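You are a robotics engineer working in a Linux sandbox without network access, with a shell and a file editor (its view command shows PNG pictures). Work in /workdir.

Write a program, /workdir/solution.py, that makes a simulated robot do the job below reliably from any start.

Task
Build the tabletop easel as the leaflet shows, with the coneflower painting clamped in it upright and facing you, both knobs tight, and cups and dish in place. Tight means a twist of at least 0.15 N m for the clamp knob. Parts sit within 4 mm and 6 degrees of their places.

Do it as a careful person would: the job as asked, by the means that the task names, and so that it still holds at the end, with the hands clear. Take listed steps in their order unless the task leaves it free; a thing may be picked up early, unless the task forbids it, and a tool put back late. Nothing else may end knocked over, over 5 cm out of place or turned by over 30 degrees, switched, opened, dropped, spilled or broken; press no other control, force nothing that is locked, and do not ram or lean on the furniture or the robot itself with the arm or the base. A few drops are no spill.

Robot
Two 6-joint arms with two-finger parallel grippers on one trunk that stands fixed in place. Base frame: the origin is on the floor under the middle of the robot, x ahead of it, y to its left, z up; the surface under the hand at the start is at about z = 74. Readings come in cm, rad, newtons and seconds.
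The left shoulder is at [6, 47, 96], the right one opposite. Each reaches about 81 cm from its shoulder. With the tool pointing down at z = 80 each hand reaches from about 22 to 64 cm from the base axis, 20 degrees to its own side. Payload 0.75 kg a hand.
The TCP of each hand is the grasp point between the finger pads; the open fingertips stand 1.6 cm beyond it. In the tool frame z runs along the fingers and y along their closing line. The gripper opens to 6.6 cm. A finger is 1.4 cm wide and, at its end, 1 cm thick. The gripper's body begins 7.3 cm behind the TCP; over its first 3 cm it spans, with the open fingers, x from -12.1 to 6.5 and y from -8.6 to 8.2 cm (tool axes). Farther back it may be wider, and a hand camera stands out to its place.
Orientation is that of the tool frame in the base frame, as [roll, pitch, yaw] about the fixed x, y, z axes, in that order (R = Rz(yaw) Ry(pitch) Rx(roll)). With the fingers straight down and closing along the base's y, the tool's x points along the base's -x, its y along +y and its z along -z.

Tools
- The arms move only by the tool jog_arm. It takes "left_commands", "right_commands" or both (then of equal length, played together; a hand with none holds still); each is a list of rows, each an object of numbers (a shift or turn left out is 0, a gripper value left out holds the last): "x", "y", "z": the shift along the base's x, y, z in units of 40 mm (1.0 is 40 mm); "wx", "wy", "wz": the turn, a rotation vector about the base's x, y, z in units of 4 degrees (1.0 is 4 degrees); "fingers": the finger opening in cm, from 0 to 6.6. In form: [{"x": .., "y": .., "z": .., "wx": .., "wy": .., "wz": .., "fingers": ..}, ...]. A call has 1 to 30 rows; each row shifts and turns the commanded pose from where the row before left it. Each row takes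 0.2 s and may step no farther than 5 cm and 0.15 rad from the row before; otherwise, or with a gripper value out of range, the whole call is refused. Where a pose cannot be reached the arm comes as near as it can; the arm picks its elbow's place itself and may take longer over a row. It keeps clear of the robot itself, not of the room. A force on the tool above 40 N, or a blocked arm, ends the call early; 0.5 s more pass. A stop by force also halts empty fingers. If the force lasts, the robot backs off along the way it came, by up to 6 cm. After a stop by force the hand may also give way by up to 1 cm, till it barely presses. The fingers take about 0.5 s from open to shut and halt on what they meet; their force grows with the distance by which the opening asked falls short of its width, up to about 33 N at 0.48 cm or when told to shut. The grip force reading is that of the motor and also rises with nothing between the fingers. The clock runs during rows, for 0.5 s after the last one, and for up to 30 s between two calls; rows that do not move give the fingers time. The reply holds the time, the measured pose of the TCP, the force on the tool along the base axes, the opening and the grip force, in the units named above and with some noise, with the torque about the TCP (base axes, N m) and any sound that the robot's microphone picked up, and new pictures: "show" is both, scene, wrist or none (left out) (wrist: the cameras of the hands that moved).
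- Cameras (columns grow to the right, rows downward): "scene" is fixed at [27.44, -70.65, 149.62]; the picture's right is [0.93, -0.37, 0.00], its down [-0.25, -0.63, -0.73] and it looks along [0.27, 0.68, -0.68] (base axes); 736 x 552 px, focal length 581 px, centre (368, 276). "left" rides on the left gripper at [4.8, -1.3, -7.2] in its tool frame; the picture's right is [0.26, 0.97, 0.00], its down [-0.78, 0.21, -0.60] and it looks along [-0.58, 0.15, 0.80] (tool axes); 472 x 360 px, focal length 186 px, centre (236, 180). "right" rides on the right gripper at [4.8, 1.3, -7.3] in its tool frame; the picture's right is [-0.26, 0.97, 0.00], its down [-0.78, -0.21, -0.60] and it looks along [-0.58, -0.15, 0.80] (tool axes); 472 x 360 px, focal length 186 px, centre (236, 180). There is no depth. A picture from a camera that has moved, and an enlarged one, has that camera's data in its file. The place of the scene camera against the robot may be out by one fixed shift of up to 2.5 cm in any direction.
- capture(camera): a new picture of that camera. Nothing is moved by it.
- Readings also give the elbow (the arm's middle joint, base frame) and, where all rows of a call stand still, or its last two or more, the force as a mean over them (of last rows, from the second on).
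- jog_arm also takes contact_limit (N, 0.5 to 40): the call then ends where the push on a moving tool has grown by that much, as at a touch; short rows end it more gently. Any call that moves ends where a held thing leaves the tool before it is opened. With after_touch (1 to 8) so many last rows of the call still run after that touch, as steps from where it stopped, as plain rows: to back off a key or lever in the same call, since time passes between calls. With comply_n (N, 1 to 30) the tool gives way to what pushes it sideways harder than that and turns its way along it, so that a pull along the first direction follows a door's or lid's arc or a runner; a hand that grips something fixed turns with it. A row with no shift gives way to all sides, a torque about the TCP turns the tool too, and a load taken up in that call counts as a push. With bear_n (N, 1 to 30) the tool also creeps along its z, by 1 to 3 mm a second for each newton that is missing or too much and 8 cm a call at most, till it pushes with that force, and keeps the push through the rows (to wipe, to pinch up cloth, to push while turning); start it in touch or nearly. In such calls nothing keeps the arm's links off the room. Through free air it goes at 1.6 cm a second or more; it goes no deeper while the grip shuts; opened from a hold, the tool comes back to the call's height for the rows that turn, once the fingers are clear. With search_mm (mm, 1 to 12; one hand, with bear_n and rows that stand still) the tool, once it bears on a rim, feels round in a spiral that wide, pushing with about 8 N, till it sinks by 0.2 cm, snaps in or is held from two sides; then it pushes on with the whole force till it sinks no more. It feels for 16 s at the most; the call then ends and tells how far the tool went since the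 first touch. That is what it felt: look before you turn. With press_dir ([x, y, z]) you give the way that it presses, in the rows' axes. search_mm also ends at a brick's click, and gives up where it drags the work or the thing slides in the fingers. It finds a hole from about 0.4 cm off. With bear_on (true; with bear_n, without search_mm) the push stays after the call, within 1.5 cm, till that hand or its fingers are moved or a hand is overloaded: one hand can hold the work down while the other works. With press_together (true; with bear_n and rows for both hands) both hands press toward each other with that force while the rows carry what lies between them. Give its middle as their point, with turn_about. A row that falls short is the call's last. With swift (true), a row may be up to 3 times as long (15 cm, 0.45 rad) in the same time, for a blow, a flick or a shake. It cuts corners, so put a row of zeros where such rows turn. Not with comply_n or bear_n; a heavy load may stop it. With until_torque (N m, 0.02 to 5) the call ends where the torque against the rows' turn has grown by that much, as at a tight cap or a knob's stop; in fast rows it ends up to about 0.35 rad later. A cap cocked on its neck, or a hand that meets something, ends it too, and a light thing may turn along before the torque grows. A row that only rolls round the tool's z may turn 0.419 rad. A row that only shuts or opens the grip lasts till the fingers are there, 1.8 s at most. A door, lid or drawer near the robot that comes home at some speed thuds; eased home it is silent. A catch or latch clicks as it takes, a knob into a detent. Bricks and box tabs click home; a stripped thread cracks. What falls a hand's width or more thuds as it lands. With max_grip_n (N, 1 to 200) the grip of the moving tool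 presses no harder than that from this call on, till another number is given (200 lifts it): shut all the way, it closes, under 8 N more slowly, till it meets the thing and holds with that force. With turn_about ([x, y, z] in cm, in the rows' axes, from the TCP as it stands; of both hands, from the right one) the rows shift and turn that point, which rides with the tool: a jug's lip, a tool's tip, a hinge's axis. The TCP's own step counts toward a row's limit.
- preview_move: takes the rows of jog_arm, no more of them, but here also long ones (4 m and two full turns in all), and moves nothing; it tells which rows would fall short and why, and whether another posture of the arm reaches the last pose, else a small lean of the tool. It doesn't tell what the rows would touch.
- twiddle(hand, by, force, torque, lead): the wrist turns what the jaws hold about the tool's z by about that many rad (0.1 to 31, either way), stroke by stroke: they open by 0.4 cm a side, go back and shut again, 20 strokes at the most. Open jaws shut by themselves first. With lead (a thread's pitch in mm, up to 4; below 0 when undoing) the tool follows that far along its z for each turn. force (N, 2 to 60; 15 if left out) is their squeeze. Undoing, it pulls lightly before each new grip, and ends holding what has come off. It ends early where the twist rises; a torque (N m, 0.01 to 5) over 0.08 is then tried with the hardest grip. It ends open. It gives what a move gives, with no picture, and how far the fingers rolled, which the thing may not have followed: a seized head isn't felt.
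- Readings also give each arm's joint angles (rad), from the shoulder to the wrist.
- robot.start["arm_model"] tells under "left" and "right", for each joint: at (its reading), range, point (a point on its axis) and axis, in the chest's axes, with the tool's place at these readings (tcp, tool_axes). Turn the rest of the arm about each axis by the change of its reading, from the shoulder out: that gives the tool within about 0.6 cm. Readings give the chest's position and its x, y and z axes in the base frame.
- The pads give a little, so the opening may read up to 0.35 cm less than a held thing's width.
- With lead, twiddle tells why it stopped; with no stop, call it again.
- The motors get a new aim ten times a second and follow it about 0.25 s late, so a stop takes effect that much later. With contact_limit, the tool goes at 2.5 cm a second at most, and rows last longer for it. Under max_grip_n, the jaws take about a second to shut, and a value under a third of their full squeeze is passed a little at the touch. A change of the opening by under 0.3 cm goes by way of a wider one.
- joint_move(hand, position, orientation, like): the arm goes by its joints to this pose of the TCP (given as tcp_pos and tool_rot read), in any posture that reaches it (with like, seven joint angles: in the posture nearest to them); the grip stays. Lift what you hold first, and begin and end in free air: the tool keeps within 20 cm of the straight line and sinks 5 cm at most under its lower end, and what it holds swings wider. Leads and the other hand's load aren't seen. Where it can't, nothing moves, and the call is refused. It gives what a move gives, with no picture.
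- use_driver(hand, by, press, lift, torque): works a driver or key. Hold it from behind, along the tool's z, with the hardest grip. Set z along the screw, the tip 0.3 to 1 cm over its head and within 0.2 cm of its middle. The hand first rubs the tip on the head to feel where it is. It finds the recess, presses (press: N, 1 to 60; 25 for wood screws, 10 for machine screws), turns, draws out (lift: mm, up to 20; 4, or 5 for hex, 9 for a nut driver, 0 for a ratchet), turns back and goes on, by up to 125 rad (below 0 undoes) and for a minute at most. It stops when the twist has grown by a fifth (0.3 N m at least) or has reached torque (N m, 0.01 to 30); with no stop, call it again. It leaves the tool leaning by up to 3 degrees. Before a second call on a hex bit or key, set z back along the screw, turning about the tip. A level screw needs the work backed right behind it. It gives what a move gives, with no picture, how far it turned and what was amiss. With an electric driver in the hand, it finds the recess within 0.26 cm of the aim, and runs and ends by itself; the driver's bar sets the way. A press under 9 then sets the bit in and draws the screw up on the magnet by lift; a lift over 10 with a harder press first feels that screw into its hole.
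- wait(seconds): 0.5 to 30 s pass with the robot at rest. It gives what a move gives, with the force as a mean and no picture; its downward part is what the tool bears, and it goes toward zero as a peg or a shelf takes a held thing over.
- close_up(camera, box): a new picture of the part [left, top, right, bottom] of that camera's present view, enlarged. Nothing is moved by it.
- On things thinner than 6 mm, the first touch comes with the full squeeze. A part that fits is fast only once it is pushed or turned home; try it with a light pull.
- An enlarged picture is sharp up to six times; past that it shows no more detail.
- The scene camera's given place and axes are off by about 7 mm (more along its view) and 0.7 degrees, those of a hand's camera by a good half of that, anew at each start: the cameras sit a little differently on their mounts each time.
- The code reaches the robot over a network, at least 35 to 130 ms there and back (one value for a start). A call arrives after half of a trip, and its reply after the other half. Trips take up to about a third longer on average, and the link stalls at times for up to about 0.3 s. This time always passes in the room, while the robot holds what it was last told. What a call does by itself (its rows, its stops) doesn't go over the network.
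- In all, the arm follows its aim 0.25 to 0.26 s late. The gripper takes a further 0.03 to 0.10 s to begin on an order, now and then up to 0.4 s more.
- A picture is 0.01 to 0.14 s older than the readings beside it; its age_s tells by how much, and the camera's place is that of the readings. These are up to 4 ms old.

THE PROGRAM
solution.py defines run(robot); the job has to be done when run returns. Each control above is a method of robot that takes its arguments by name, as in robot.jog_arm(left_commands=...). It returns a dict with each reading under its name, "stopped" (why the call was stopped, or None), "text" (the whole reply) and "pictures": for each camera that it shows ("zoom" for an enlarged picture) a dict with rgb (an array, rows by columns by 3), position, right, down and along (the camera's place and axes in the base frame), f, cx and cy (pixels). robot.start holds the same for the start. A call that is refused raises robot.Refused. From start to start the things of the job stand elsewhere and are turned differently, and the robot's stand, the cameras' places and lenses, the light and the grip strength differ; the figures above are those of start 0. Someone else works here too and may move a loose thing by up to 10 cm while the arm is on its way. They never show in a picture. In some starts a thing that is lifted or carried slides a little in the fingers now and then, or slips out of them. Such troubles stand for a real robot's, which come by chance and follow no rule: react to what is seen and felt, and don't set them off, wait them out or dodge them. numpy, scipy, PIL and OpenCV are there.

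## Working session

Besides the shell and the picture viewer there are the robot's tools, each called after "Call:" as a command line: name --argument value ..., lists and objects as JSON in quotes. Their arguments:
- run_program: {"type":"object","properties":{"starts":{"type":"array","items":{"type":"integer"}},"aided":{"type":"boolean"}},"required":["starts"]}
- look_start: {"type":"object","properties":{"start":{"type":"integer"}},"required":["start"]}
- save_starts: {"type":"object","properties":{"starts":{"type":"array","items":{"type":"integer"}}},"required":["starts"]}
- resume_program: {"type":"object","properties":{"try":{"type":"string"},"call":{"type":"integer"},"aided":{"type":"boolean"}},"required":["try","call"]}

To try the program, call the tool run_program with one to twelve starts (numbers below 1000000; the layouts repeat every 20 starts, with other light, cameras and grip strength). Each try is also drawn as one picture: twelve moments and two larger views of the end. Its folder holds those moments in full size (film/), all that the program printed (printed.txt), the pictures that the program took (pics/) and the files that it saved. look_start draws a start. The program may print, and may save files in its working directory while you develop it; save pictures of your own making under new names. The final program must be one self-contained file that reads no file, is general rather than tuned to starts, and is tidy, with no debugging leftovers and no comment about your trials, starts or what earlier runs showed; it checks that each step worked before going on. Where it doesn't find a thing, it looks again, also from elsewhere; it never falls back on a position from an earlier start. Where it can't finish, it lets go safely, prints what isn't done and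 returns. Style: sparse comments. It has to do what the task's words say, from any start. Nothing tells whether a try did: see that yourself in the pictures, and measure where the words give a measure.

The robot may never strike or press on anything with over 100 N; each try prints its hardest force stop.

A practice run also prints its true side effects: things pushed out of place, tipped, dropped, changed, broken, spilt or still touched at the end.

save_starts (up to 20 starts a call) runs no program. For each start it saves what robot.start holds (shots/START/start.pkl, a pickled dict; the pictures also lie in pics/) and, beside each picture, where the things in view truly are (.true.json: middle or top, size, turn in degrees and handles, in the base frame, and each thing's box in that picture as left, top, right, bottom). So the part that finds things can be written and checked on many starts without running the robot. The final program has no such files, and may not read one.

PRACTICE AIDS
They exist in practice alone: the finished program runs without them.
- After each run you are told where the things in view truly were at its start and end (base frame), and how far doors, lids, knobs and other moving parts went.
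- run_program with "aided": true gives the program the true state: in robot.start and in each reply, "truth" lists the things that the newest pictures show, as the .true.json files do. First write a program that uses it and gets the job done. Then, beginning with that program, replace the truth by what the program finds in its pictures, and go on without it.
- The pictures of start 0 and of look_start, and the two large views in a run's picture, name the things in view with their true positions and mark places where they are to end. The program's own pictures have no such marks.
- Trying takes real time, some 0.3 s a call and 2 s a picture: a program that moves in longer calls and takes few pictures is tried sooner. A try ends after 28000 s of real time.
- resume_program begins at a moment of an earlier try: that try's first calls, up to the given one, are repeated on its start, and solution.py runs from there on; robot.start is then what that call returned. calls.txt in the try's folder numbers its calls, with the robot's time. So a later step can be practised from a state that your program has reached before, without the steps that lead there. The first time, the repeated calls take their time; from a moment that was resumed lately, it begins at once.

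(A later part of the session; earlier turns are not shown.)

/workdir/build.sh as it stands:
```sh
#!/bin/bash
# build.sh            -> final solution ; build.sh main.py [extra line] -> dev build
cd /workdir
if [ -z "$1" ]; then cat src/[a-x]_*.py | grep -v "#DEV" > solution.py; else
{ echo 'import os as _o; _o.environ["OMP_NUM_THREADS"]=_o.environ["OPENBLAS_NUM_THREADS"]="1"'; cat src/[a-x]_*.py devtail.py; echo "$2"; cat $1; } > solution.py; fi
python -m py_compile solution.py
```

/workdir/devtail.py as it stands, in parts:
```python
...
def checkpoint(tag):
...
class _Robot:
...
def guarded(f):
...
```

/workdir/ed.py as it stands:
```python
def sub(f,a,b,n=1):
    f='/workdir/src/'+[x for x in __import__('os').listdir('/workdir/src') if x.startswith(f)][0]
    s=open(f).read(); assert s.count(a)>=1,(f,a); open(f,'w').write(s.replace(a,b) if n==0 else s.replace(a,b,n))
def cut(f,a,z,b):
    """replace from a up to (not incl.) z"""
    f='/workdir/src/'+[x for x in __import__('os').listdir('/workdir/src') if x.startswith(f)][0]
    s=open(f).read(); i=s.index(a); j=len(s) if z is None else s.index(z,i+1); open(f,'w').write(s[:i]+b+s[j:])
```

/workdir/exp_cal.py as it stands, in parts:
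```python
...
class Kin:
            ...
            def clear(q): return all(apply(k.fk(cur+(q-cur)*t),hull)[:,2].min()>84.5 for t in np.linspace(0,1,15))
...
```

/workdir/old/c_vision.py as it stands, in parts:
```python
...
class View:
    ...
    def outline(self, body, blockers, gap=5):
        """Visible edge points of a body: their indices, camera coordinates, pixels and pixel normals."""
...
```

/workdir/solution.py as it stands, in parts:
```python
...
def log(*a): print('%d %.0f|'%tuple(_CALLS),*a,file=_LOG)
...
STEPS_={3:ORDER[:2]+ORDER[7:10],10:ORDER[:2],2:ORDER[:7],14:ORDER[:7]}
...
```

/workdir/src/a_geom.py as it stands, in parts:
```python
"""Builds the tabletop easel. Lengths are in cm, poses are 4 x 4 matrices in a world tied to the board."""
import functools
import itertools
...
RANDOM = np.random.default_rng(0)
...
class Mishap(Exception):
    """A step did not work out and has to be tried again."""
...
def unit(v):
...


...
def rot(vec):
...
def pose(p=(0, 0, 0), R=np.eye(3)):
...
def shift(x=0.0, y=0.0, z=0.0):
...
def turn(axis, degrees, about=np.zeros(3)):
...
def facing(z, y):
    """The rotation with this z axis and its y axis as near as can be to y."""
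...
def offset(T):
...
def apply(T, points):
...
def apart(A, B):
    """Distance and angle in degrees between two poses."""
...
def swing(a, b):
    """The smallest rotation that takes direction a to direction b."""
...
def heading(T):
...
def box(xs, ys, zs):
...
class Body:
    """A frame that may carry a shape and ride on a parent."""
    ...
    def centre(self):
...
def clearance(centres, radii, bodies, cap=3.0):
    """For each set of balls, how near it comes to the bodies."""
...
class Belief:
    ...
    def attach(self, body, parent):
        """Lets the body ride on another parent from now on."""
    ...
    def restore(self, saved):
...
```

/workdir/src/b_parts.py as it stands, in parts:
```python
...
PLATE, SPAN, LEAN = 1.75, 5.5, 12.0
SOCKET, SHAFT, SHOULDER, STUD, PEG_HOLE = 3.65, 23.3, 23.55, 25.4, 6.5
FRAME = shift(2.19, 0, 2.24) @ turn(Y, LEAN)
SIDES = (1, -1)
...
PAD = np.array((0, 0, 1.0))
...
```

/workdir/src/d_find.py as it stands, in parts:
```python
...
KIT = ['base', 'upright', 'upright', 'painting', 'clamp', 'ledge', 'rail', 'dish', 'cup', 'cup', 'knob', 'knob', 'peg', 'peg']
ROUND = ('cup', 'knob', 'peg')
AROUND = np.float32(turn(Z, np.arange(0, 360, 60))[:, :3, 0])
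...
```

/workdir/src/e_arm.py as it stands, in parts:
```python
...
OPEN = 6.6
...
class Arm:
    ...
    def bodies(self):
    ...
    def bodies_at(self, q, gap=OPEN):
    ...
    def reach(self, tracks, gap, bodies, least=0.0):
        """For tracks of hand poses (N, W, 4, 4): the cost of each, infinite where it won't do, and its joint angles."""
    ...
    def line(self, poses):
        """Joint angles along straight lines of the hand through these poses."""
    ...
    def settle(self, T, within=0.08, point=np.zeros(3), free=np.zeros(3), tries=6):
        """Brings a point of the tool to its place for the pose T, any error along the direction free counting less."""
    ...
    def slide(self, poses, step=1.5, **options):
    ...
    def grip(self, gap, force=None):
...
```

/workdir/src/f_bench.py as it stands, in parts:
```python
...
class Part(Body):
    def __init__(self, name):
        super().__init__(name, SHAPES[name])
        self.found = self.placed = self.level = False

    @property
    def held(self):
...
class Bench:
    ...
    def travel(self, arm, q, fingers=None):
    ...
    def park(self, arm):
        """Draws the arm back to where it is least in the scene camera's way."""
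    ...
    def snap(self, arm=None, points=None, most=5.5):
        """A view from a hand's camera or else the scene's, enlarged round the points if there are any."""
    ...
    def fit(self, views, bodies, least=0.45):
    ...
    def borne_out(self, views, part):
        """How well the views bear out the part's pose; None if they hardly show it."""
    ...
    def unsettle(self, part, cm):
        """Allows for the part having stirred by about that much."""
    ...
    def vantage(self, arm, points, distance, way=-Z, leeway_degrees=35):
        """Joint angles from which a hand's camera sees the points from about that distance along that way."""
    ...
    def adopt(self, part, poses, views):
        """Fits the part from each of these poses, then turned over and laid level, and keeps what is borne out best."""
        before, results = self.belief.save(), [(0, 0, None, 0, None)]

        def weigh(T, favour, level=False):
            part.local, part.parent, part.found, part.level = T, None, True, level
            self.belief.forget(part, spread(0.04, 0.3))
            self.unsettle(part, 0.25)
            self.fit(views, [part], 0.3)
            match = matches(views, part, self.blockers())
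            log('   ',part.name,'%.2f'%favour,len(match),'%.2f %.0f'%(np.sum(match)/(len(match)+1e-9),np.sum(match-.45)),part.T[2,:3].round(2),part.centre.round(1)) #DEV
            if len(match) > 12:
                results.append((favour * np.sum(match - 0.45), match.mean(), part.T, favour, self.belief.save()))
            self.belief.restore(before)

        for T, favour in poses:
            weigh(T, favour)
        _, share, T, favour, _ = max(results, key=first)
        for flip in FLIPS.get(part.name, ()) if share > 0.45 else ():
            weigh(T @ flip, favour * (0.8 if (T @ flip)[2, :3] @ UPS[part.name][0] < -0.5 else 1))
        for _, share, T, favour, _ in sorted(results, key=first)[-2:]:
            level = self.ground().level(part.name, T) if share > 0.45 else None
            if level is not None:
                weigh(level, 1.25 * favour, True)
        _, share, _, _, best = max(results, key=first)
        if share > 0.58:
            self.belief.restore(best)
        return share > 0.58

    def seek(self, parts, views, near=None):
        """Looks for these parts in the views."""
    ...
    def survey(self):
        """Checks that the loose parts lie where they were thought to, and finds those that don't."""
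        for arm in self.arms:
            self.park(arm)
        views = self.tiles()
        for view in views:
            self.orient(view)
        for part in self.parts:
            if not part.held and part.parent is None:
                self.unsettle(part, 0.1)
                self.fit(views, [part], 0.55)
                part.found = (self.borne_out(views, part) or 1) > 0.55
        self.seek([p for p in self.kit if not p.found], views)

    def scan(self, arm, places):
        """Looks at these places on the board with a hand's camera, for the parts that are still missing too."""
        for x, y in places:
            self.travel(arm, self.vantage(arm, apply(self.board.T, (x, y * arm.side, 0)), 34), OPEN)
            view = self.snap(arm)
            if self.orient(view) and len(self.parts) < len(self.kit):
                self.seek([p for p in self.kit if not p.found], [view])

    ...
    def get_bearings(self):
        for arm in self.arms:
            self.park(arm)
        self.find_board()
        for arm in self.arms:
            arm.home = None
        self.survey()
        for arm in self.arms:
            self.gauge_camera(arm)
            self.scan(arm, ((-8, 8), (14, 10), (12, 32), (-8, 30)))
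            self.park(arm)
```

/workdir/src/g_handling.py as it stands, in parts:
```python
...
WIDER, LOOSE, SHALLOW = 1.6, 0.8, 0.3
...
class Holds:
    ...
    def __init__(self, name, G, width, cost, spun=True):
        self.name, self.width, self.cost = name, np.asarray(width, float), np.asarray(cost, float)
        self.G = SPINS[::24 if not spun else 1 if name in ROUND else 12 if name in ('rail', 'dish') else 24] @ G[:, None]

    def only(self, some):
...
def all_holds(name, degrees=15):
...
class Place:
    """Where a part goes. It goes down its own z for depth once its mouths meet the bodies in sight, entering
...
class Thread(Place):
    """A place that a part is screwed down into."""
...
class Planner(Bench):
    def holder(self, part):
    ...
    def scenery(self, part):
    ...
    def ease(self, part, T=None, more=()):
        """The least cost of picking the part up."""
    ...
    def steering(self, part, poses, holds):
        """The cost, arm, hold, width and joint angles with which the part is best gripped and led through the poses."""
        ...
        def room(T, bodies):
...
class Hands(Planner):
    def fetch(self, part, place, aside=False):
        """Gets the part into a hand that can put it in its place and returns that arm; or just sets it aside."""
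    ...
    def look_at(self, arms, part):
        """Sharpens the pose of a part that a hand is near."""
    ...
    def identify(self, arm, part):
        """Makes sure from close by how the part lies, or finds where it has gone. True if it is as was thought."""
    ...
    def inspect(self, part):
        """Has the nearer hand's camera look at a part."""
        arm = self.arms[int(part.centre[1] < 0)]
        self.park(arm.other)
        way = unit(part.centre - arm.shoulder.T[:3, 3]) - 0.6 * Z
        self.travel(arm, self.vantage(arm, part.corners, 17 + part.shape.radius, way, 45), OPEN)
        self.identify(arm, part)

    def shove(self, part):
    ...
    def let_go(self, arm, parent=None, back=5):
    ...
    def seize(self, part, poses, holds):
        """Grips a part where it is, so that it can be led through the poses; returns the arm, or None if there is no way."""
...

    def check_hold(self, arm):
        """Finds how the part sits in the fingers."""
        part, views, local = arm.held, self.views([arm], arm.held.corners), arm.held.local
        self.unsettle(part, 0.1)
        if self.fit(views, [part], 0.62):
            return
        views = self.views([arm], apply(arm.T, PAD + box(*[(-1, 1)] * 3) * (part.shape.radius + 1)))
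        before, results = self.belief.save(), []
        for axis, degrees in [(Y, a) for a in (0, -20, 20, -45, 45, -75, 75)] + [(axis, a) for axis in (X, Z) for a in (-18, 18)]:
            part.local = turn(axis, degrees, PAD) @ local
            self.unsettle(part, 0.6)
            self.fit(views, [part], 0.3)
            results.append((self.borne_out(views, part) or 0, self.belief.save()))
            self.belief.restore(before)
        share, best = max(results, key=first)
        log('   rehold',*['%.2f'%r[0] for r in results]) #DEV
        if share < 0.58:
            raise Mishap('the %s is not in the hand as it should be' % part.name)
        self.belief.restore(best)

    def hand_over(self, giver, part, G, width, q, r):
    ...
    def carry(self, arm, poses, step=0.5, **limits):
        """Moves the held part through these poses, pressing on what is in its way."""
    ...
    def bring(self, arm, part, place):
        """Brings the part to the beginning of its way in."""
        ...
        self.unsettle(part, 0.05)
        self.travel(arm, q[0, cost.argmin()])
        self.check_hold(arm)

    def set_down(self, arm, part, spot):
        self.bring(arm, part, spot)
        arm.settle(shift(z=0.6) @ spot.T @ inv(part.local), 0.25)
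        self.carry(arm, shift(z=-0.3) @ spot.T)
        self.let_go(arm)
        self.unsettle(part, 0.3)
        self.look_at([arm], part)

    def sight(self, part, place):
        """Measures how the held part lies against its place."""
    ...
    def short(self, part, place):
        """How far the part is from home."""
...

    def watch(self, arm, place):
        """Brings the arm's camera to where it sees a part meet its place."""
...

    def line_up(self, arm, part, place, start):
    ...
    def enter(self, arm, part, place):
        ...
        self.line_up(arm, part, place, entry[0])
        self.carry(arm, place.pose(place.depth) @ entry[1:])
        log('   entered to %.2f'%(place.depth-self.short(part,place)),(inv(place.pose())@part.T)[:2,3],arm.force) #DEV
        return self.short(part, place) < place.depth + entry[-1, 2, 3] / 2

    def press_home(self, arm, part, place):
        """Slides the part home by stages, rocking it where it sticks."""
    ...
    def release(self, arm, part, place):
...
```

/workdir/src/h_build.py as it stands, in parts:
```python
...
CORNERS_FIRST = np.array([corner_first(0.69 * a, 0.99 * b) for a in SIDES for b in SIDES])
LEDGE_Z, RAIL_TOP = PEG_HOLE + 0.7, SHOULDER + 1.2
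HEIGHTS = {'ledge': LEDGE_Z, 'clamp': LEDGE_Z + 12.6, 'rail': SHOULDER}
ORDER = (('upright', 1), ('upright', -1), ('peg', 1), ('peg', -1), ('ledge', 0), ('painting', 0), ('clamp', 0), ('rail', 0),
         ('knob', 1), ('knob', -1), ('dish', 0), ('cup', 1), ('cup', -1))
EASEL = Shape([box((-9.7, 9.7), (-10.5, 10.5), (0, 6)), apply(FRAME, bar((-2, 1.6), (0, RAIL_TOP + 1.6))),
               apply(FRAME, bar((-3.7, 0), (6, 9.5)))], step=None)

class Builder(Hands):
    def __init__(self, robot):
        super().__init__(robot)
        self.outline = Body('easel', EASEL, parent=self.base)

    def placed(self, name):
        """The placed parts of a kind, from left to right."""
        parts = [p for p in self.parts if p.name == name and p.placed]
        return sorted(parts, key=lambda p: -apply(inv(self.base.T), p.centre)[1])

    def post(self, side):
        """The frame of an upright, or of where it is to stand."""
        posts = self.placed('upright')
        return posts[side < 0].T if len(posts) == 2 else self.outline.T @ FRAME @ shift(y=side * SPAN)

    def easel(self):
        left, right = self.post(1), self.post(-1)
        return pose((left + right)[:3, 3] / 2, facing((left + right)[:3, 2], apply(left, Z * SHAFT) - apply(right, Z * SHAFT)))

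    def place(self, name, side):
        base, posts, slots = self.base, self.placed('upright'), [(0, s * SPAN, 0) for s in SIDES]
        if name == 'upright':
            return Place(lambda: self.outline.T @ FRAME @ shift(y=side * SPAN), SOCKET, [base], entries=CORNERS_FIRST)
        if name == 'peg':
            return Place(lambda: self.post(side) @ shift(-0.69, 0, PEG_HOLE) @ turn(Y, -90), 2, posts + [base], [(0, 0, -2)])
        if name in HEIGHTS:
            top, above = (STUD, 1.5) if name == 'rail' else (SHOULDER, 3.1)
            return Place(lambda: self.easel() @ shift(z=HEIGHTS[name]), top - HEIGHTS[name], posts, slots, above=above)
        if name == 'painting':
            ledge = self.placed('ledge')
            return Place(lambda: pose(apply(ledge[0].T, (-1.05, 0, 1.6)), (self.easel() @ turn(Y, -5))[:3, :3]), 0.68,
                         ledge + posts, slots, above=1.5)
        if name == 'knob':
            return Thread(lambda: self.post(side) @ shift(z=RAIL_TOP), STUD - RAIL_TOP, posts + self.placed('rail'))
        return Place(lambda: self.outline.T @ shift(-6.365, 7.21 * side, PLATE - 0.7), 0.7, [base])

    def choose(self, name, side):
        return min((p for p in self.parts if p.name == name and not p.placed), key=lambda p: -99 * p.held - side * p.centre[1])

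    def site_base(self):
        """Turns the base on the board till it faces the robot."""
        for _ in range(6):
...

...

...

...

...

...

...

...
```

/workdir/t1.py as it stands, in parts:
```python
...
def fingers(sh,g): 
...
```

```bash
cd /workdir && python - <<'E'
from ed import *
sub('f',"        self.found = self.placed = self.level = False\n","        self.found = self.placed = self.level = False\n        self.side = 0\n")
cut('h',"class Builder(",None,'''class Builder(Hands):
    def __init__(self, robot):
        super().__init__(robot)
        self.outline = Body('easel', EASEL, parent=self.base)

    def placed(self, *names):
        return [p for p in self.parts if p.name in names and p.placed]

    def occupant(self, name, side):
        return next((p for p in self.placed(name) if p.side == side), None)

    def post(self, side):
        """The frame of an upright, or of where it is to stand."""
        upright = self.occupant('upright', side)
        return upright.T if upright else self.outline.T @ FRAME @ shift(y=side * SPAN)

    def easel(self):
        left, right = self.post(1), self.post(-1)
        return pose((left + right)[:3, 3] / 2, facing((left + right)[:3, 2], apply(left, Z * SHAFT) - apply(right, Z * SHAFT)))

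    def place(self, name, side):
        base, posts, slots = self.base, self.placed('upright'), [(0, s * SPAN, 0) for s in SIDES]
        ledge, rail = self.occupant('ledge', 0), self.occupant('rail', 0)
        if name == 'upright':
            return Place(lambda: self.outline.T @ FRAME @ shift(y=side * SPAN), SOCKET, [base], entries=CORNERS_FIRST)
        if name == 'peg':
            return Place(lambda: self.post(side) @ shift(-0.69, 0, PEG_HOLE) @ turn(Y, -90), 2, posts + [base], [(0, 0, -2)])
        if name in HEIGHTS:
            top, above = (STUD, 1.5) if name == 'rail' else (SHOULDER, 3.1)
            return Place(lambda: self.easel() @ shift(z=HEIGHTS[name]), top - HEIGHTS[name], posts, slots, above=above)
        if name == 'painting':
            return Place(lambda: pose(apply(ledge.T if ledge else self.easel() @ shift(z=LEDGE_Z), (-1.05, 0, 1.6)),
                                      (self.easel() @ turn(Y, -5))[:3, :3]), 0.68, self.placed('ledge') + posts, slots, above=1.5)
        if name == 'knob':
            def seat():
                return apply(inv(self.post(side)) @ rail.T, (0, 0, 1.2))[2] if rail else RAIL_TOP
            return Thread(lambda: self.post(side) @ shift(z=seat()), STUD - RAIL_TOP, posts + self.placed('rail'))
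        return Place(lambda: self.outline.T @ shift(-6.365, 7.21 * side, PLATE - 0.7), 0.7, [base])

    def choose(self, name, side):
        """The part to use for a place: the one in hand, the one on its way in, or the one on that side."""
        for attempt in range(4):
            parts, place = [p for p in self.parts if p.name == name and not p.placed], self.place(name, side)
            if parts:
                return min(parts, key=lambda p: (not p.held, not self.engaged(p, place), -side * p.centre[1]))
            self.hunt()
        raise Mishap('no %s was found' % name)

    def site_base(self):
        """Turns the base on the board till it faces the robot; once it bears parts, only if it is far off."""
        for _ in range(6):
            self.choose('base', 0) if not self.base.found else None
            goal, slack = self.board.T @ shift(-5.65, 0, 0), 3 if self.placed('upright') else 1
            degrees = heading(inv(goal) @ self.base.T)
            log('SITE',*apart(goal,self.base.T)) #DEV
            self.base.placed = abs(degrees) < 4 * slack and apart(goal, self.base.T)[0] < 2 + slack
            if self.base.placed:
                return
            self.empty_hands()
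            turns = goal @ shift(y=-0.7 * (abs(degrees) > 15)) @ turn(Z, np.linspace(degrees, 0, 2 + int(abs(degrees) / 15)))
            poses = np.concatenate([[self.base.T], turns, [goal]])
            for count in range(len(poses), 2, -2):
                arm = self.seize(self.base, poses[:count], all_holds('base'))
                if arm:
                    break
            else:
                self.base.placed = abs(degrees) < 25
                if self.base.placed:
                    return
                break
            self.carry(arm, shift(z=0.15) @ poses[1:count], 1)
            arm.target = None
            arm.settle(poses[count - 1] @ inv(self.base.local), 0.2, tries=2)
            self.let_go(arm)
            self.unsettle(self.base, 0.5)
            self.identify(arm, self.base)
            self.survey()
        raise Mishap('the base cannot be turned to face the robot')

    def free(self, part):
        """Sees to it that the part can be picked up."""
        for attempt in range(7):
            if self.ease(part) < np.inf:
                return
            if not attempt:
                self.inspect(part)
                continue
            for other in self.parts:
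                if other not in (part, self.base) and not other.placed and norm(other.centre - part.centre) < 22:
                    other.found = False
                    helps = self.ease(part) < np.inf
                    other.found = True
                    if helps and other.name != 'painting' and self.ease(other) < np.inf:
                        log('IN THE WAY',other.name) #DEV
                        self.fetch(other, self.place(other.name, 1), aside=True)
                        break
            else:
                self.shove(part)

    def make_room(self):
        """Sets aside the parts that the easel would stand on or put out of reach."""
        self.site_base()
        for part in sorted(self.parts, key=lambda p: not p.held):
            if not part.placed and part.name not in ('upright', 'painting'):
                self.free(part)
                balls = part.shape.balls()
                if (part.held or self.ease(part, more=[self.outline]) > self.ease(part) + 2
                        or clearance(apply(part.T, balls[:, :3]), balls[:, 3], [self.outline]) < 0):
                    log('ASIDE',part.name) #DEV
                    self.fetch(part, self.place(part.name, 1), aside=True)

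    def hold_down(self, arm, others):
        """Presses the base onto the board with the shut fingertips, from where they keep clear of the other bodies."""
        ways = unit(RANDOM.normal(size=(900, 3)) * 0.45 - Z)
        R = rot(ways * RANDOM.uniform(-np.pi, np.pi, (900, 1))) @ swing(Z, ways)
        points = apply(self.base.T, RANDOM.choice(box((-6.365,), (-7.21, 0, 7.21), (PLATE + 0.4,)), 900))
        tips = box((-0.7, 0.7), (-1, 1), (1.6,)) @ R.swapaxes(1, 2)
        T = pose(points - np.c_[tips[..., :2].mean(1), tips[..., 2].min(1)], R)
        cost, q = arm.reach(T[:, None] @ shift(z=np.array((-6, -3, 0))), 0, self.scenery(None) + others, 0.1)
        cost += 2 * (1 + ways[:, 2]) + 8 / np.maximum(arm.room(q[:, -1], 0, others), 0.1)
        if np.nanmin(cost) == np.inf:
            raise Mishap('there is no way to hold the easel down')
        best = np.nanargmin(cost)
        self.travel(arm, q[best, 0], 0)
        arm.slide(T[best])
        arm.settle(T[best], 0.25, tries=2)
        arm.slide(shift(z=-1.9) @ T[best], 0.7, pressing=True)
        log('   holding down',arm.name,ways[best],arm.T[2,3]-T[best,2,3],arm.force) #DEV

    def screw_on(self, arm, knob, place):
        self.line_up(arm, knob, place, shift(z=0.25))
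        self.carry(arm, place.pose(place.depth - 0.5))
        self.carry(arm, place.pose(place.depth - 0.5) @ turn(Z, np.arange(-10, -61, -10)), 1.5)
        self.sight(knob, place)
        log('   on stud',offset(inv(place.pose())@knob.T),arm.force) #DEV
        if not self.engaged(knob, place):
            raise Mishap('the knob is not on its stud')

    def tighten(self, knob, place):
        """Turns the knob by strokes from the side till it sinks no more and the fingers slip on it."""
        holds, out = all_holds('knob'), self.short(knob, place)
        holds = holds.only((holds.width > 2) & (holds.G[:, 0, 2, 2] < -0.4))
        options = [(*self.steering(knob, place.pose(out) @ turn(Z, np.linspace(0, -d, 2 + d // 20)), holds), d)
                   for d in (150, 120, 90, 60, 45)]
        cost, arm, G, width, q, degrees = min(options, key=lambda option: option[0] + 400 / option[-1])
        if cost == np.inf:
            raise Mishap('the knob cannot be turned')
        log('   strokes',arm.name,degrees,G[:3,2]) #DEV
        stroke, heights = turn(Z, np.linspace(0, -degrees, 13)) @ G, []
        self.park(arm.other)
        self.travel(arm, q, width + WIDER)
        self.hold_down(arm.other, [body for angles in arm.line(place.pose(out) @ stroke)[::8] for body in arm.bodies_at(angles)])
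        for _ in range(14):
            self.unsettle(knob, 0.1)
            self.unsettle(self.base, 0.1)
            self.sight(knob, place)
            heights.append(self.short(knob, place))
            log('   HEIGHT %.3f'%heights[-1],'easel',(inv(self.board.T)@self.base.T)[:2,3],'%.1f'%heading(self.base.T),[(t['yaw'],t['centre'][2]) for t in self.robot.truth or () if t['name']=='clamp knob' and norm(t['centre']-knob.centre)<6]) #DEV
            if len(heights) > 1 and heights[-2] - heights[-1] < 0.35 * PITCH and (heights[-1] < 0.15 or len(heights) > 2):
                break
            for _ in range(int(np.ceil(360 / degrees))):
                T = place.pose(heights[-1] - PITCH / 2) @ stroke
                arm.slide(T[0])
                arm.settle(T[0], 0.18, PAD, tries=2)
                arm.grip(0)
                arm.slide(pose(-0.1 * knob.T[:3, 2]) @ T[1:], 3, pressing=True)
                log('   STROKE',offset(inv(T[-1])@arm.T),arm.force,'twist %.2f'%(arm.torque@knob.T[:3,2]),'roll %.2f'%(arm.torque@arm.T[:3,2]),'gap %.2f'%arm.gap) #DEV
                arm.target = None
                arm.grip(width + WIDER)
                arm.slide(T[::-1] @ shift(z=-1), 3.5)
                if self.robot.truth and heights[-1]<.2: self.snap(arm); log('     yaw',[t['yaw'] for t in self.robot.truth if t['name']=='clamp knob' and norm(t['centre']-knob.centre)<6]) #DEV
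        arm.slide(arm.T @ shift(z=-5))
        arm.other.target = None
        arm.other.slide(shift(z=1.5) @ arm.other.T @ shift(z=np.array((0, -5))))
        if heights[-1] > 0.15:
            raise Mishap('the knob does not go down on its stud')

    def fit_part(self, name, side):
        self.site_base()
        part, place, arm = self.choose(name, side), self.place(name, side), None
        log('STEP',name,side) #DEV
        try:
            if part.held or not self.engaged(part, place):
                self.free(part)
                arm = self.fetch(part, place)
                self.bring(arm, part, place)
                self.check_hold(arm)
                self.watch(arm.other, place)
                self.sight(part, place)
                (self.screw_on if name == 'knob' else self.put_in)(arm, part, place)
            elif name != 'knob' and self.short(part, place) > HOME:
                self.square(part, place)
                arm = self.seize(part, place.pose(np.linspace(self.short(part, place), 0, 5)), all_holds(name))
            if arm and name != 'knob':
                self.press_home(arm, part, place)
                self.carry(arm, place.pose(-0.1))
        except Mishap:
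            if part.held and self.engaged(part, place, 1):
                arm = self.holder(part)
                arm.target = None
                arm.slide(pose(place.pose()[:3, 2] * (place.depth + 1.5 - self.short(part, place))) @ arm.T, 1)
            raise
        if arm:
            self.release(arm, part, place)
        if name == 'knob' and self.engaged(part, place):
            self.tighten(part, place)
        if not self.engaged(part, place) or self.short(part, place) > HOME:
            raise Mishap('the %s is not home' % name)
        self.belief.attach(part, self.base)
        part.placed, part.side = True, side
        checkpoint('in_%s%d'%(part.name,self.kit.index(part))) #DEV

    def guesses(self, part):
        """Poses in which a missing part may be sitting in the easel."""
        sides = [side for name, side in ORDER if name == part.name and not self.occupant(name, side)]
        ready = all(self.occupant(*step) for step in ORDER[:[name for name, _ in ORDER].index(part.name)]) if sides else False
        places = [self.place(part.name, side) for side in sides * ready * self.base.found]
        return [place.pose(out) for place in places for out in np.arange(0, place.depth + 0.1, 0.6 + place.depth / 12)]

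    def check_easel(self):
        """Looks at the parts that were put in; those that are no longer home count as not placed."""
        parts = [p for p in self.parts if p.placed and p is not self.base]
        if not parts or not self.base.found:
            return
        points = np.vstack([p.corners for p in parts])
        for arm in self.arms:
            way = unit(points.mean(0) - arm.shoulder.T[:3, 3] * (1, 0.4, 1))
            self.travel(arm, self.vantage(arm, points, 26, way))
        for part in parts:
            views, place = self.views(self.arms, part.corners), self.place(part.name, part.side)
            self.unsettle(part, 0.1)
            self.fit(views, place.sight + [part], 0.55)
            share = self.borne_out(views, part)
            log('   CHECK',part.name,share,offset(inv(place.pose())@part.T)*(1,1,1,57,57,57)) #DEV
            if share is not None and share < 0.4:
                part.found = part.placed = False
            elif not self.engaged(part, place, 0.6) or self.short(part, place) > HOME + 0.1:
                part.placed = False

    def empty_hands(self):
        for arm in self.arms:
            if arm.held:
                self.fetch(arm.held, self.place(arm.held.name, 1), aside=True)

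    def recover(self):
        """Finds out how things stand after a mishap."""
        for arm in self.arms:
            arm.target = None
            if arm.held is self.base:
                self.let_go(arm)
            if arm.held:
                arm.grip(0)
                if arm.gap < 0.6 * (arm.width - 0.1) - 0.05:
                    arm.held.found, arm.held.parent, arm.held = False, None, None
            if not arm.held:
                arm.grip(arm.gap + 1)
        self.survey()

    def build(self):
        """Takes the steps in their order, and tries again after a mishap as long as there is headway."""
        surveyed = roomy = False
        mishaps, best = 0, 0
        while True:
            todo = [step for step in ORDER if not self.occupant(*step)]
            if len(ORDER) - len(todo) > best:
                mishaps, best = 0, len(ORDER) - len(todo)
            try:
                if not surveyed:
                    self.get_bearings()
                    checkpoint('seen') #DEV
                    surveyed = True
                elif self.shaken:
                    self.recover()
                    if mishaps % 3 == 0:
                        self.empty_hands()
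                        self.check_easel()
                    self.shaken = False
                elif not roomy:
                    self.make_room()
                    roomy = True
                elif todo:
                    self.fit_part(*todo[0])
                else:
                    self.site_base()
                    self.check_easel()
                    if all(self.occupant(*step) for step in ORDER):
                        return
                    raise Mishap('a part has come out of its place')
            except (Mishap, self.robot.Refused) as trouble:
                log('MISHAP',str(trouble)[:200]) #DEV
                mishaps, self.shaken = mishaps + 1, True
                roomy = roomy or mishaps > 4
                if mishaps > 9:
                    raise Mishap(str(trouble))

    shaken = False

    def withdraw(self):
        """Sets down what is still held and takes the hands clear."""
        for action in (self.empty_hands, *[functools.partial(self.park, arm) for arm in self.arms]):
            try:
                action()
            except (Mishap, self.robot.Refused) as trouble:
                print('While taking the hands clear:', trouble)
''')
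sub('h',"HEIGHTS = {","PITCH, HOME = 0.1, 0.25\nHEIGHTS = {")
sub('g','''        self.travel(arm, q[0, cost.argmin()])
        self.check_hold(arm)
''','''        self.travel(arm, q[0, cost.argmin()])
''')
sub('g','''        self.bring(arm, part, spot)
        arm.settle(''','''        self.bring(arm, part, spot)
        self.gauge_hold(arm)
        arm.settle(''')
sub('g','''        self.unsettle(part, 0.3)
        self.look_at([arm], part)
''','''        self.identify(arm, part)
''')
sub('g','''    def check_hold(self, arm):
        """Finds how the part sits in the fingers."""
''','''    def check_hold(self, arm):
        if not self.gauge_hold(arm):
            raise Mishap('the %s is not in the hand as it should be' % arm.held.name)

    def gauge_hold(self, arm):
        """Finds how the part sits in the fingers; False if it can't be made out."""
''')
sub('g',"""        if self.fit(views, [part], 0.62):
            return
""","""        if self.fit(views, [part], 0.62):
            return True
""")
sub('g',"""        if share < 0.58:
            raise Mishap('the %s is not in the hand as it should be' % part.name)
        self.belief.restore(best)
""","""        if share > 0.58:
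            self.belief.restore(best)
        return share > 0.58
""")
sub('g','''    def watch(self, arm, place):''','''    def engaged(self, part, place, within=0.45):
        """Whether the part is in its place or on the last of its way there."""
        local, middle = inv(place.pose()) @ part.T, place.mouths.mean(0)
        square = 1 if part.name in ROUND else abs(local[0, 0]) if part.name in TWOFOLD + ('upright',) else local[0, 0]
        return (norm((apply(local, middle) - middle)[:2]) < within and min(square, local[2, 2]) > np.cos(within / 2)
                and -0.6 < self.short(part, place) < place.depth + within - 0.4)

    def square(self, part, place):
        """Of the poses that look alike, takes the one that is turned like the place."""
        degrees = heading(inv(place.pose()) @ part.T)
        part.local = part.local @ turn(Z, -degrees if part.name in ROUND else 180 * round(degrees / 180))

    def watch(self, arm, place):''')
sub('g',"12 if name in ('rail', 'dish') else 24]","12 if name in TWOFOLD else 24]")
sub('d',"ROUND = ('cup', 'knob', 'peg')","ROUND, TWOFOLD = ('cup', 'knob', 'peg'), ('rail', 'dish')")
sub('g',"        self.carry(arm, place.pose(place.depth) @ entry[1:])\n","""        self.carry(arm, place.pose(place.depth) @ entry[1:])
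        if place.pose()[2, 2] < 0.5:
            self.unsettle(self.base, 0.2)
            self.sight(part, place)
""")
sub('f',"""        self.seek([p for p in self.kit if not p.found], views)

    def scan""","""        for part in self.kit:
            if not part.found and self.guesses(part):
                self.adopt(part, [(T, 1) for T in self.guesses(part)], views)
        self.seek([p for p in self.kit if not p.found], views)

    def guesses(self, part):
        return []

    def hunt(self):
        \"\"\"Looks for the missing parts again, from new places.\"\"\"
        self.survey()
        for arm in self.arms:
            for place in RANDOM.permutation(box((-10, 2, 15), (3, 24, 44), (0,)))[:, :2]:
                if len(self.parts) < len(self.kit) and not arm.held:
                    with contextlib.suppress(Mishap):
                        self.scan(arm, [place], 26)
            self.park(arm)

    def scan""")
sub('f',"def scan(self, arm, places):","def scan(self, arm, places, distance=34):")
sub('f',"(x, y * arm.side, 0)), 34), OPEN)","(x, y * arm.side, 0)), distance), OPEN)")
sub('f',"""            self.scan(arm, ((-8, 8), (14, 10), (12, 32), (-8, 30)))
            self.park(arm)
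""","""            self.scan(arm, ((-8, 8), (14, 10), (12, 32), (-8, 30)))
            self.park(arm)
        if len(self.parts) < len(self.kit):
            self.hunt()
""")
sub('a',"import functools","import contextlib\nimport functools")
E
cat > src/x_run.py <<'E'


def run(robot):
    builder = Builder(robot)
    try:
        builder.build()
    except Mishap as trouble:
        print('Stopped because %s. Not done:' % trouble, ', '.join(step[0] for step in ORDER if not builder.occupant(*step)))
    else:
        print('The easel is built.')
    builder.withdraw()
E
cat > exp4.py <<'E'
_run=run
def run(robot):
    global ORDER
    n=int(_os.getcwd().split('start')[-1])
    if n in STEPS_: ORDER=STEPS_[n]; Builder.make_room=lambda s:s.site_base()
    guarded(lambda:_run(_Robot(robot)))
E
head -20 src/a_geom.py; sed -n '/def level/,/^class/p' src/d_find.py
```

```text
"""Builds the tabletop easel. Lengths are in cm, poses are 4 x 4 matrices in a world tied to the board."""
import contextlib
import functools
import itertools

import cv2
import numpy as np
from numpy.linalg import inv, norm
from scipy.sparse.csgraph import dijkstra
from scipy.spatial import ConvexHull
from scipy.spatial.transform import Rotation

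X, Y, Z = np.eye(3)
EYE = np.eye(4)
DEG = np.pi / 180
RANDOM = np.random.default_rng(0)
cv2.setNumThreads(1)


class Mishap(Exception):
    def level(self, name, T):
        """The pose near T in which a part would lie level and steady, if there is one."""
        ups, centre = np.array(UPS[name]), apply(T, SHAPES[name].centre)
        up = T[:3, :3] @ ups[np.argmax(ups @ T[2, :3])]
        (level,), (wobble,) = self.rest(PATTERNS[name], centre[None], (swing(up, Z) @ T[:3, :3])[None])
        if wobble < 0.12 and up[2] > 0.85 and abs(apply(level, SHAPES[name].centre)[2] - centre[2]) < 0.7:
            return level


class Search:
```

```bash
cd /workdir && python - <<'E'
from ed import *
cut('h','''        sides = [side for name, side in ORDER if name == part.name and not''',"    def check_easel",'''        todo = [step for step in ORDER if not self.occupant(*step)]
        places = [self.place(*step) for step in todo if step[0] == part.name == todo[0][0] and self.base.placed]
        return [place.pose(out) for place in places for out in np.arange(0, place.depth + 0.1, 0.6 + place.depth / 12)]

''')
E
./build.sh exp4.py "STEPS_={3:ORDER[:2]+ORDER[7:9],16:ORDER[:2]+ORDER[7:9]}"
```

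```text
(no output)
```

Call:
run_program --starts '[3,16,14,5,1,19,11]' --aided true

```text
start 3: the program ran to its end; ended at 923 s after 451 calls; force stops 0; side effects: none; picture: runs/023_start3/film.png
truly, at the start (base frame, cm): easel base middle [39.9, -1.0, 78.3], turned -90.0 degrees; easel upright middle [43.7, 18.9, 76.6], turned -90.0 degrees; stop peg middle [63.1, 4.6, 75.7], turned 98.0 degrees; water cup middle [63.0, 44.2, 75.8], turned 26.0 degrees; easel upright middle [43.7, 13.9, 76.6], turned -90.0 degrees; stop peg middle [40.7, 22.3, 76.8], turned -74.0 degrees; water cup middle [51.5, 28.6, 76.9], turned -64.0 degrees; easel ledge middle [31.8, -22.7, 76.2], turned 100.0 degrees; coneflower painting middle [39.5, 31.7, 76.7], turned -90.0 degrees; top clamp middle [51.2, -19.7, 75.9], turned -155.0 degrees; head rail middle [53.0, -33.6, 75.7], turned -174.0 degrees; porcelain dish middle [65.3, -4.9, 75.5], turned -45.0 degrees; clamp knob middle [54.5, -10.5, 75.9], turned -120.0 degrees; easel board middle [45.5, -1.0, 75.6], turned -90.0 degrees; tabletop easel leaflet middle [77.8, 31.4, 87.3], turned -88.0 degrees
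truly, at the end (base frame, cm): easel base middle [40.0, -0.9, 78.3], turned -90.0 degrees; easel upright middle [44.8, 4.6, 89.8], turned -90.0 degrees; stop peg middle [63.1, 4.6, 75.7], turned 98.0 degrees; water cup middle [63.0, 44.2, 75.8], turned 26.0 degrees; easel upright middle [44.8, -6.4, 89.8], turned -90.0 degrees; stop peg middle [40.8, 22.4, 76.8], turned -74.0 degrees; water cup middle [51.6, 28.7, 76.9], turned -64.0 degrees; easel ledge middle [31.9, -22.6, 76.2], turned 100.0 degrees; coneflower painting middle [39.6, 31.8, 76.7], turned -90.0 degrees; top clamp middle [51.2, -19.6, 75.9], turned -155.0 degrees; head rail middle [47.2, -0.8, 101.0], turned 89.0 degrees; porcelain dish middle [65.5, -4.9, 75.5], turned -47.0 degrees; clamp knob middle [47.5, 4.6, 102.3], turned -92.0 degrees; clamp knob middle [54.6, -10.4, 75.9], turned -120.0 degrees
The easel is built.

start 16: the program ran to its end; ended at 1398 s after 648 calls; force stops 0; side effects: none; picture: runs/023_start16/film.png
truly, at the start (base frame, cm): easel base middle [38.0, -2.9, 78.3], turned -91.0 degrees; easel upright middle [42.1, 17.0, 76.6], turned -91.0 degrees; stop peg middle [46.3, 27.2, 76.8], turned 65.0 degrees; water cup middle [60.6, 44.4, 75.8], turned 166.0 degrees; easel upright middle [42.0, 12.0, 76.6], turned -91.0 degrees; stop peg middle [59.6, 17.9, 76.8], turned 48.0 degrees; water cup middle [58.1, 25.4, 76.9], turned 82.0 degrees; easel ledge middle [31.6, -31.9, 76.2], turned 90.0 degrees; coneflower painting middle [38.0, 29.8, 76.7], turned -91.0 degrees; top clamp middle [40.3, -26.4, 76.7], turned -91.0 degrees; head rail middle [56.0, -17.4, 75.7], turned -173.0 degrees; porcelain dish middle [62.9, -29.7, 75.5], turned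 171.0 degrees; clamp knob middle [58.4, 1.2, 75.9], turned 159.0 degrees; clamp knob middle [61.1, -6.0, 75.2], turned -69.0 degrees; easel board middle [43.6, -2.9, 75.6], turned -91.0 degrees
truly, at the end (base frame, cm): easel base middle [38.7, -3.0, 78.3], turned -94.0 degrees; easel upright middle [43.9, 2.1, 89.8], turned -94.0 degrees; stop peg middle [46.4, 27.3, 76.8], turned 65.0 degrees; water cup middle [60.6, 44.4, 75.8], turned 166.0 degrees; easel upright middle [43.1, -8.8, 89.8], turned -94.0 degrees; stop peg middle [59.7, 18.0, 76.8], turned 48.0 degrees; water cup middle [58.2, 25.5, 76.9], turned 82.0 degrees; easel ledge middle [31.7, -31.8, 76.2], turned 90.0 degrees; coneflower painting middle [38.1, 29.9, 76.7], turned -91.0 degrees; top clamp middle [40.4, -26.3, 76.7], turned -91.0 degrees; head rail middle [46.0, -3.5, 100.9], turned -94.0 degrees; porcelain dish middle [63.2, -29.6, 75.5], turned 172.0 degrees; clamp knob middle [56.9, 7.0, 75.9], turned 166.0 degrees; clamp knob middle [46.6, 1.9, 102.3], turned -85.0 degrees
The easel is built.

start 14: the program ran to its end; ended at 3489 s after 1732 calls; force stops 3, the hardest at 40 N; side effects: none; picture: runs/023_start14/film.png
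truly, at the start (base frame, cm): easel base middle [39.9, -1.0, 78.3], turned -90.0 degrees; easel upright middle [43.7, 18.9, 76.6], turned -90.0 degrees; stop peg middle [65.2, 27.8, 75.7], turned -175.0 degrees; water cup middle [63.4, 17.4, 76.5], turned 77.0 degrees; easel upright middle [43.7, 13.9, 76.6], turned -90.0 degrees; stop peg middle [64.0, -16.0, 75.7], turned 70.0 degrees; water cup middle [50.7, 29.3, 76.9], turned 79.0 degrees; easel ledge middle [32.2, -30.3, 76.2], turned 65.0 degrees; coneflower painting middle [50.6, 42.1, 75.2], turned 95.0 degrees; top clamp middle [42.5, -24.5, 76.7], turned -90.0 degrees; head rail middle [65.8, -32.1, 74.6], turned 87.0 degrees; porcelain dish middle [67.4, -8.0, 74.9], turned 57.0 degrees; clamp knob middle [26.9, -0.1, 74.8], turned -157.0 degrees; clamp knob middle [64.2, 5.3, 75.2], turned -93.0 degrees; easel board middle [45.5, -1.0, 75.6], turned -90.0 degrees; tabletop easel leaflet middle [78.4, 36.2, 87.3], turned -90.0 degrees
truly, at the end (base frame, cm): easel base middle [45.0, 2.9, 78.3], turned -114.0 degrees; easel upright middle [51.7, 5.9, 89.8], turned -114.0 degrees; stop peg middle [38.1, -23.4, 76.8], turned -45.0 degrees; water cup middle [36.4, -1.1, 78.2], turned 51.0 degrees; easel upright middle [47.2, -4.1, 89.8], turned -114.0 degrees; stop peg middle [41.4, 0.9, 77.8], turned 78.0 degrees; water cup middle [42.1, 12.1, 78.2], turned 60.0 degrees; easel ledge middle [47.0, 2.1, 82.4], turned -114.0 degrees; coneflower painting middle [48.2, 1.7, 88.3], turned -114.0 degrees; top clamp middle [50.0, 0.6, 93.9], turned -114.0 degrees; head rail middle [51.7, -0.1, 101.0], turned 65.0 degrees; porcelain dish middle [39.3, 5.5, 77.3], turned -114.0 degrees; clamp knob middle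 [49.7, -5.2, 102.3], turned -114.0 degrees; clamp knob middle [54.1, 4.8, 102.3], turned 56.0 degrees
Stopped because the upright has gone. Not done: upright, upright, peg, peg, ledge, painting, clamp, knob

start 5: the program ran to its end; ended at 2681 s after 1407 calls; force stops 0; side effects: none; picture: runs/023_start5/film.png
truly, at the start (base frame, cm): easel base middle [39.2, 1.7, 78.3], turned -90.0 degrees; easel upright middle [43.1, 21.6, 76.6], turned -90.0 degrees; stop peg middle [53.1, -18.0, 76.8], turned 63.0 degrees; water cup middle [62.6, 24.2, 76.5], turned 139.0 degrees; easel upright middle [43.1, 16.6, 76.6], turned -90.0 degrees; stop peg middle [65.5, -3.0, 75.7], turned -100.0 degrees; water cup middle [45.1, 49.6, 75.8], turned 34.0 degrees; easel ledge middle [32.4, -29.4, 76.2], turned 99.0 degrees; coneflower painting middle [39.0, 34.4, 76.7], turned -90.0 degrees; top clamp middle [41.8, -21.8, 76.7], turned -90.0 degrees; head rail middle [53.2, -24.3, 75.7], turned 174.0 degrees; porcelain dish middle [67.0, -15.6, 74.9], turned -159.0 degrees; clamp knob middle [59.4, 15.8, 75.9], turned 128.0 degrees; clamp knob middle [53.6, -6.4, 75.9], turned -180.0 degrees; easel board middle [44.9, 1.7, 75.6], turned -90.0 degrees; tabletop easel leaflet middle [80.0, 36.0, 87.3], turned -93.0 degrees
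truly, at the end (base frame, cm): easel base middle [39.5, 1.9, 78.3], turned -90.0 degrees; easel upright middle [44.3, 7.3, 89.8], turned -89.0 degrees; water cup middle [63.2, 24.3, 76.4], turned 144.0 degrees; easel upright middle [44.3, -3.6, 89.8], turned -90.0 degrees; water cup middle [33.2, 9.0, 78.2], turned -45.0 degrees; easel ledge middle [42.4, 1.9, 85.8], turned -90.0 degrees; coneflower painting middle [43.6, 2.0, 91.6], turned -90.0 degrees; top clamp middle [45.6, 1.9, 97.2], turned -90.0 degrees; head rail middle [46.7, 1.9, 101.0], turned 90.0 degrees; porcelain dish middle [33.1, 1.8, 77.3], turned -90.0 degrees; clamp knob middle [46.9, 7.4, 102.3], turned -30.0 degrees; clamp knob middle [46.9, -3.6, 102.3], turned -13.0 degrees
Stopped because no clear way for the right arm. Not done: cup

start 1: the program ran to its end; ended at 8895 s after 3594 calls; force stops 1, the hardest at 40 N; side effects: none; picture: runs/023_start1/film.png
truly, at the start (base frame, cm): easel base middle [44.5, -6.6, 78.3], turned -91.0 degrees; easel upright middle [48.6, 13.2, 76.6], turned -91.0 degrees; stop peg middle [64.1, 9.8, 76.8], turned 42.0 degrees; water cup middle [67.1, 34.3, 76.9], turned -63.0 degrees; easel upright middle [48.6, 8.2, 76.6], turned -91.0 degrees; stop peg middle [70.6, -34.5, 75.7], turned -66.0 degrees; water cup middle [53.5, 39.3, 75.8], turned 31.0 degrees; easel ledge middle [34.6, -39.5, 76.2], turned 88.0 degrees; coneflower painting middle [61.1, 22.4, 75.3], turned -163.0 degrees; top clamp middle [53.0, -35.9, 75.9], turned -23.0 degrees; head rail middle [64.7, -31.8, 75.7], turned -85.0 degrees; porcelain dish middle [69.3, -12.4, 75.5], turned 9.0 degrees; clamp knob middle [48.0, 17.5, 75.9], turned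 148.0 degrees; clamp knob middle [58.7, -23.2, 75.9], turned 69.0 degrees; easel board middle [50.2, -6.7, 75.6], turned -91.0 degrees
truly, at the end (base frame, cm): easel base middle [45.6, -6.9, 78.3], turned -91.0 degrees; easel upright middle [50.5, -1.5, 89.8], turned -91.0 degrees; water cup middle [39.2, -14.0, 78.2], turned -116.0 degrees; easel upright middle [50.4, -12.4, 89.8], turned -91.0 degrees; water cup middle [39.4, 0.4, 78.2], turned 38.0 degrees; easel ledge middle [48.5, -6.9, 85.8], turned -91.0 degrees; coneflower painting middle [49.7, -6.8, 91.6], turned -91.0 degrees; top clamp middle [51.8, -7.0, 97.2], turned -91.0 degrees; head rail middle [52.9, -7.1, 101.0], turned -92.0 degrees; porcelain dish middle [39.3, -6.7, 77.3], turned 89.0 degrees; clamp knob middle [53.2, -1.6, 102.3], turned 136.0 degrees; clamp knob middle [53.1, -12.5, 102.3], turned -78.0 degrees
Stopped because no peg was found. Not done: peg, peg

start 19: the program ran to its end; ended at 4895 s after 1624 calls; force stops 2, the hardest at 40 N; side effects: none; picture: runs/023_start19/film.png
truly, at the start (base frame, cm): easel base middle [39.8, 9.0, 78.3], turned -90.0 degrees; easel upright middle [43.7, 28.9, 76.6], turned -90.0 degrees; stop peg middle [62.4, -11.2, 75.7], turned 174.0 degrees; water cup middle [53.3, 14.5, 76.9], turned 84.0 degrees; easel upright middle [43.7, 23.9, 76.6], turned -90.0 degrees; stop peg middle [46.3, 33.9, 76.8], turned 69.0 degrees; water cup middle [64.0, 22.9, 76.3], turned 124.0 degrees; easel ledge middle [33.7, -15.0, 76.2], turned 112.0 degrees; coneflower painting middle [47.8, 55.8, 74.8], turned 3.0 degrees; top clamp middle [42.5, -14.5, 76.7], turned -90.0 degrees; head rail middle [49.5, -14.5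, 75.7], turned -90.0 degrees; porcelain dish middle [65.9, -17.1, 75.5], turned -158.0 degrees; clamp knob middle [60.6, -4.8, 75.9], turned 78.0 degrees; clamp knob middle [66.3, -6.7, 74.8], turned -156.0 degrees; easel board middle [45.5, 9.0, 75.6], turned -90.0 degrees
truly, at the end (base frame, cm): easel base middle [40.0, 9.1, 78.3], turned -90.0 degrees; easel upright middle [44.8, 14.6, 89.8], turned -91.0 degrees; water cup middle [61.2, 32.9, 77.2], turned 139.0 degrees; easel upright middle [44.8, 3.6, 89.8], turned -90.0 degrees; water cup middle [64.3, 22.9, 76.3], turned 122.0 degrees; easel ledge middle [42.8, 9.1, 85.8], turned -90.0 degrees; coneflower painting middle [44.2, 9.2, 91.6], turned -90.0 degrees; top clamp middle [46.1, 9.2, 97.2], turned -90.0 degrees; head rail middle [47.3, 9.1, 100.9], turned 90.0 degrees; porcelain dish middle [65.9, -16.9, 74.9], turned -158.0 degrees; clamp knob middle [38.1, -30.0, 75.9], turned 142.0 degrees; clamp knob middle [47.5, 14.6, 102.3], turned -167.0 degrees
Stopped because the knob is not where it was. Not done: knob, dish, cup, cup

start 11: the program ran to its end; ended at 7007 s after 2531 calls; force stops 0; side effects: none; picture: runs/023_start11/film.png
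truly, at the start (base frame, cm): easel base middle [37.9, -3.3, 78.3], turned -176.0 degrees; easel upright middle [43.7, 18.9, 76.6], turned -90.0 degrees; stop peg middle [51.3, 28.5, 76.8], turned 150.0 degrees; water cup middle [61.7, 40.4, 76.9], turned 85.0 degrees; easel upright middle [43.7, 13.9, 76.6], turned -90.0 degrees; stop peg middle [62.8, -28.7, 75.7], turned -45.0 degrees; water cup middle [60.6, 34.3, 76.9], turned -11.0 degrees; easel ledge middle [32.4, -24.5, 76.2], turned -90.0 degrees; coneflower painting middle [39.5, 31.7, 76.7], turned -90.0 degrees; top clamp middle [40.5, -32.8, 76.6], turned -92.0 degrees; head rail middle [49.5, -24.5, 75.7], turned -90.0 degrees; porcelain dish middle [57.1, -10.1, 76.0], turned 109.0 degrees; clamp knob middle [63.5, 8.4, 74.8], turned -24.0 degrees; clamp knob middle [57.7, 0.2, 75.9], turned 179.0 degrees; easel board middle [45.5, -1.0, 75.6], turned -90.0 degrees
truly, at the end (base frame, cm): easel base middle [43.1, -1.7, 78.3], turned -32.0 degrees; easel upright middle [41.0, 5.3, 89.8], turned -32.0 degrees; stop peg middle [38.5, 0.8, 78.8], turned 75.0 degrees; water cup middle [33.6, -3.2, 78.2], turned 141.0 degrees; easel upright middle [50.3, -0.5, 89.9], turned -33.0 degrees; stop peg middle [42.5, 20.1, 76.8], turned -119.0 degrees; water cup middle [45.8, -10.9, 78.2], turned -37.0 degrees; easel ledge middle [44.3, 0.1, 82.5], turned -33.0 degrees; coneflower painting middle [56.0, -4.5, 88.1], turned -23.0 degrees; top clamp middle [46.0, 2.9, 93.6], turned -32.0 degrees; head rail middle [46.9, 4.5, 101.0], turned 147.0 degrees; porcelain dish middle [39.7, -7.0, 77.3], turned 148.0 degrees; clamp knob middle [42.4, 7.7, 102.3], turned -55.0 degrees; clamp knob middle [51.7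, 1.8, 102.3], turned 120.0 degrees
Stopped because no base was found. Not done: upright, upright, peg, peg, ledge, painting, clamp, dish, cup
```

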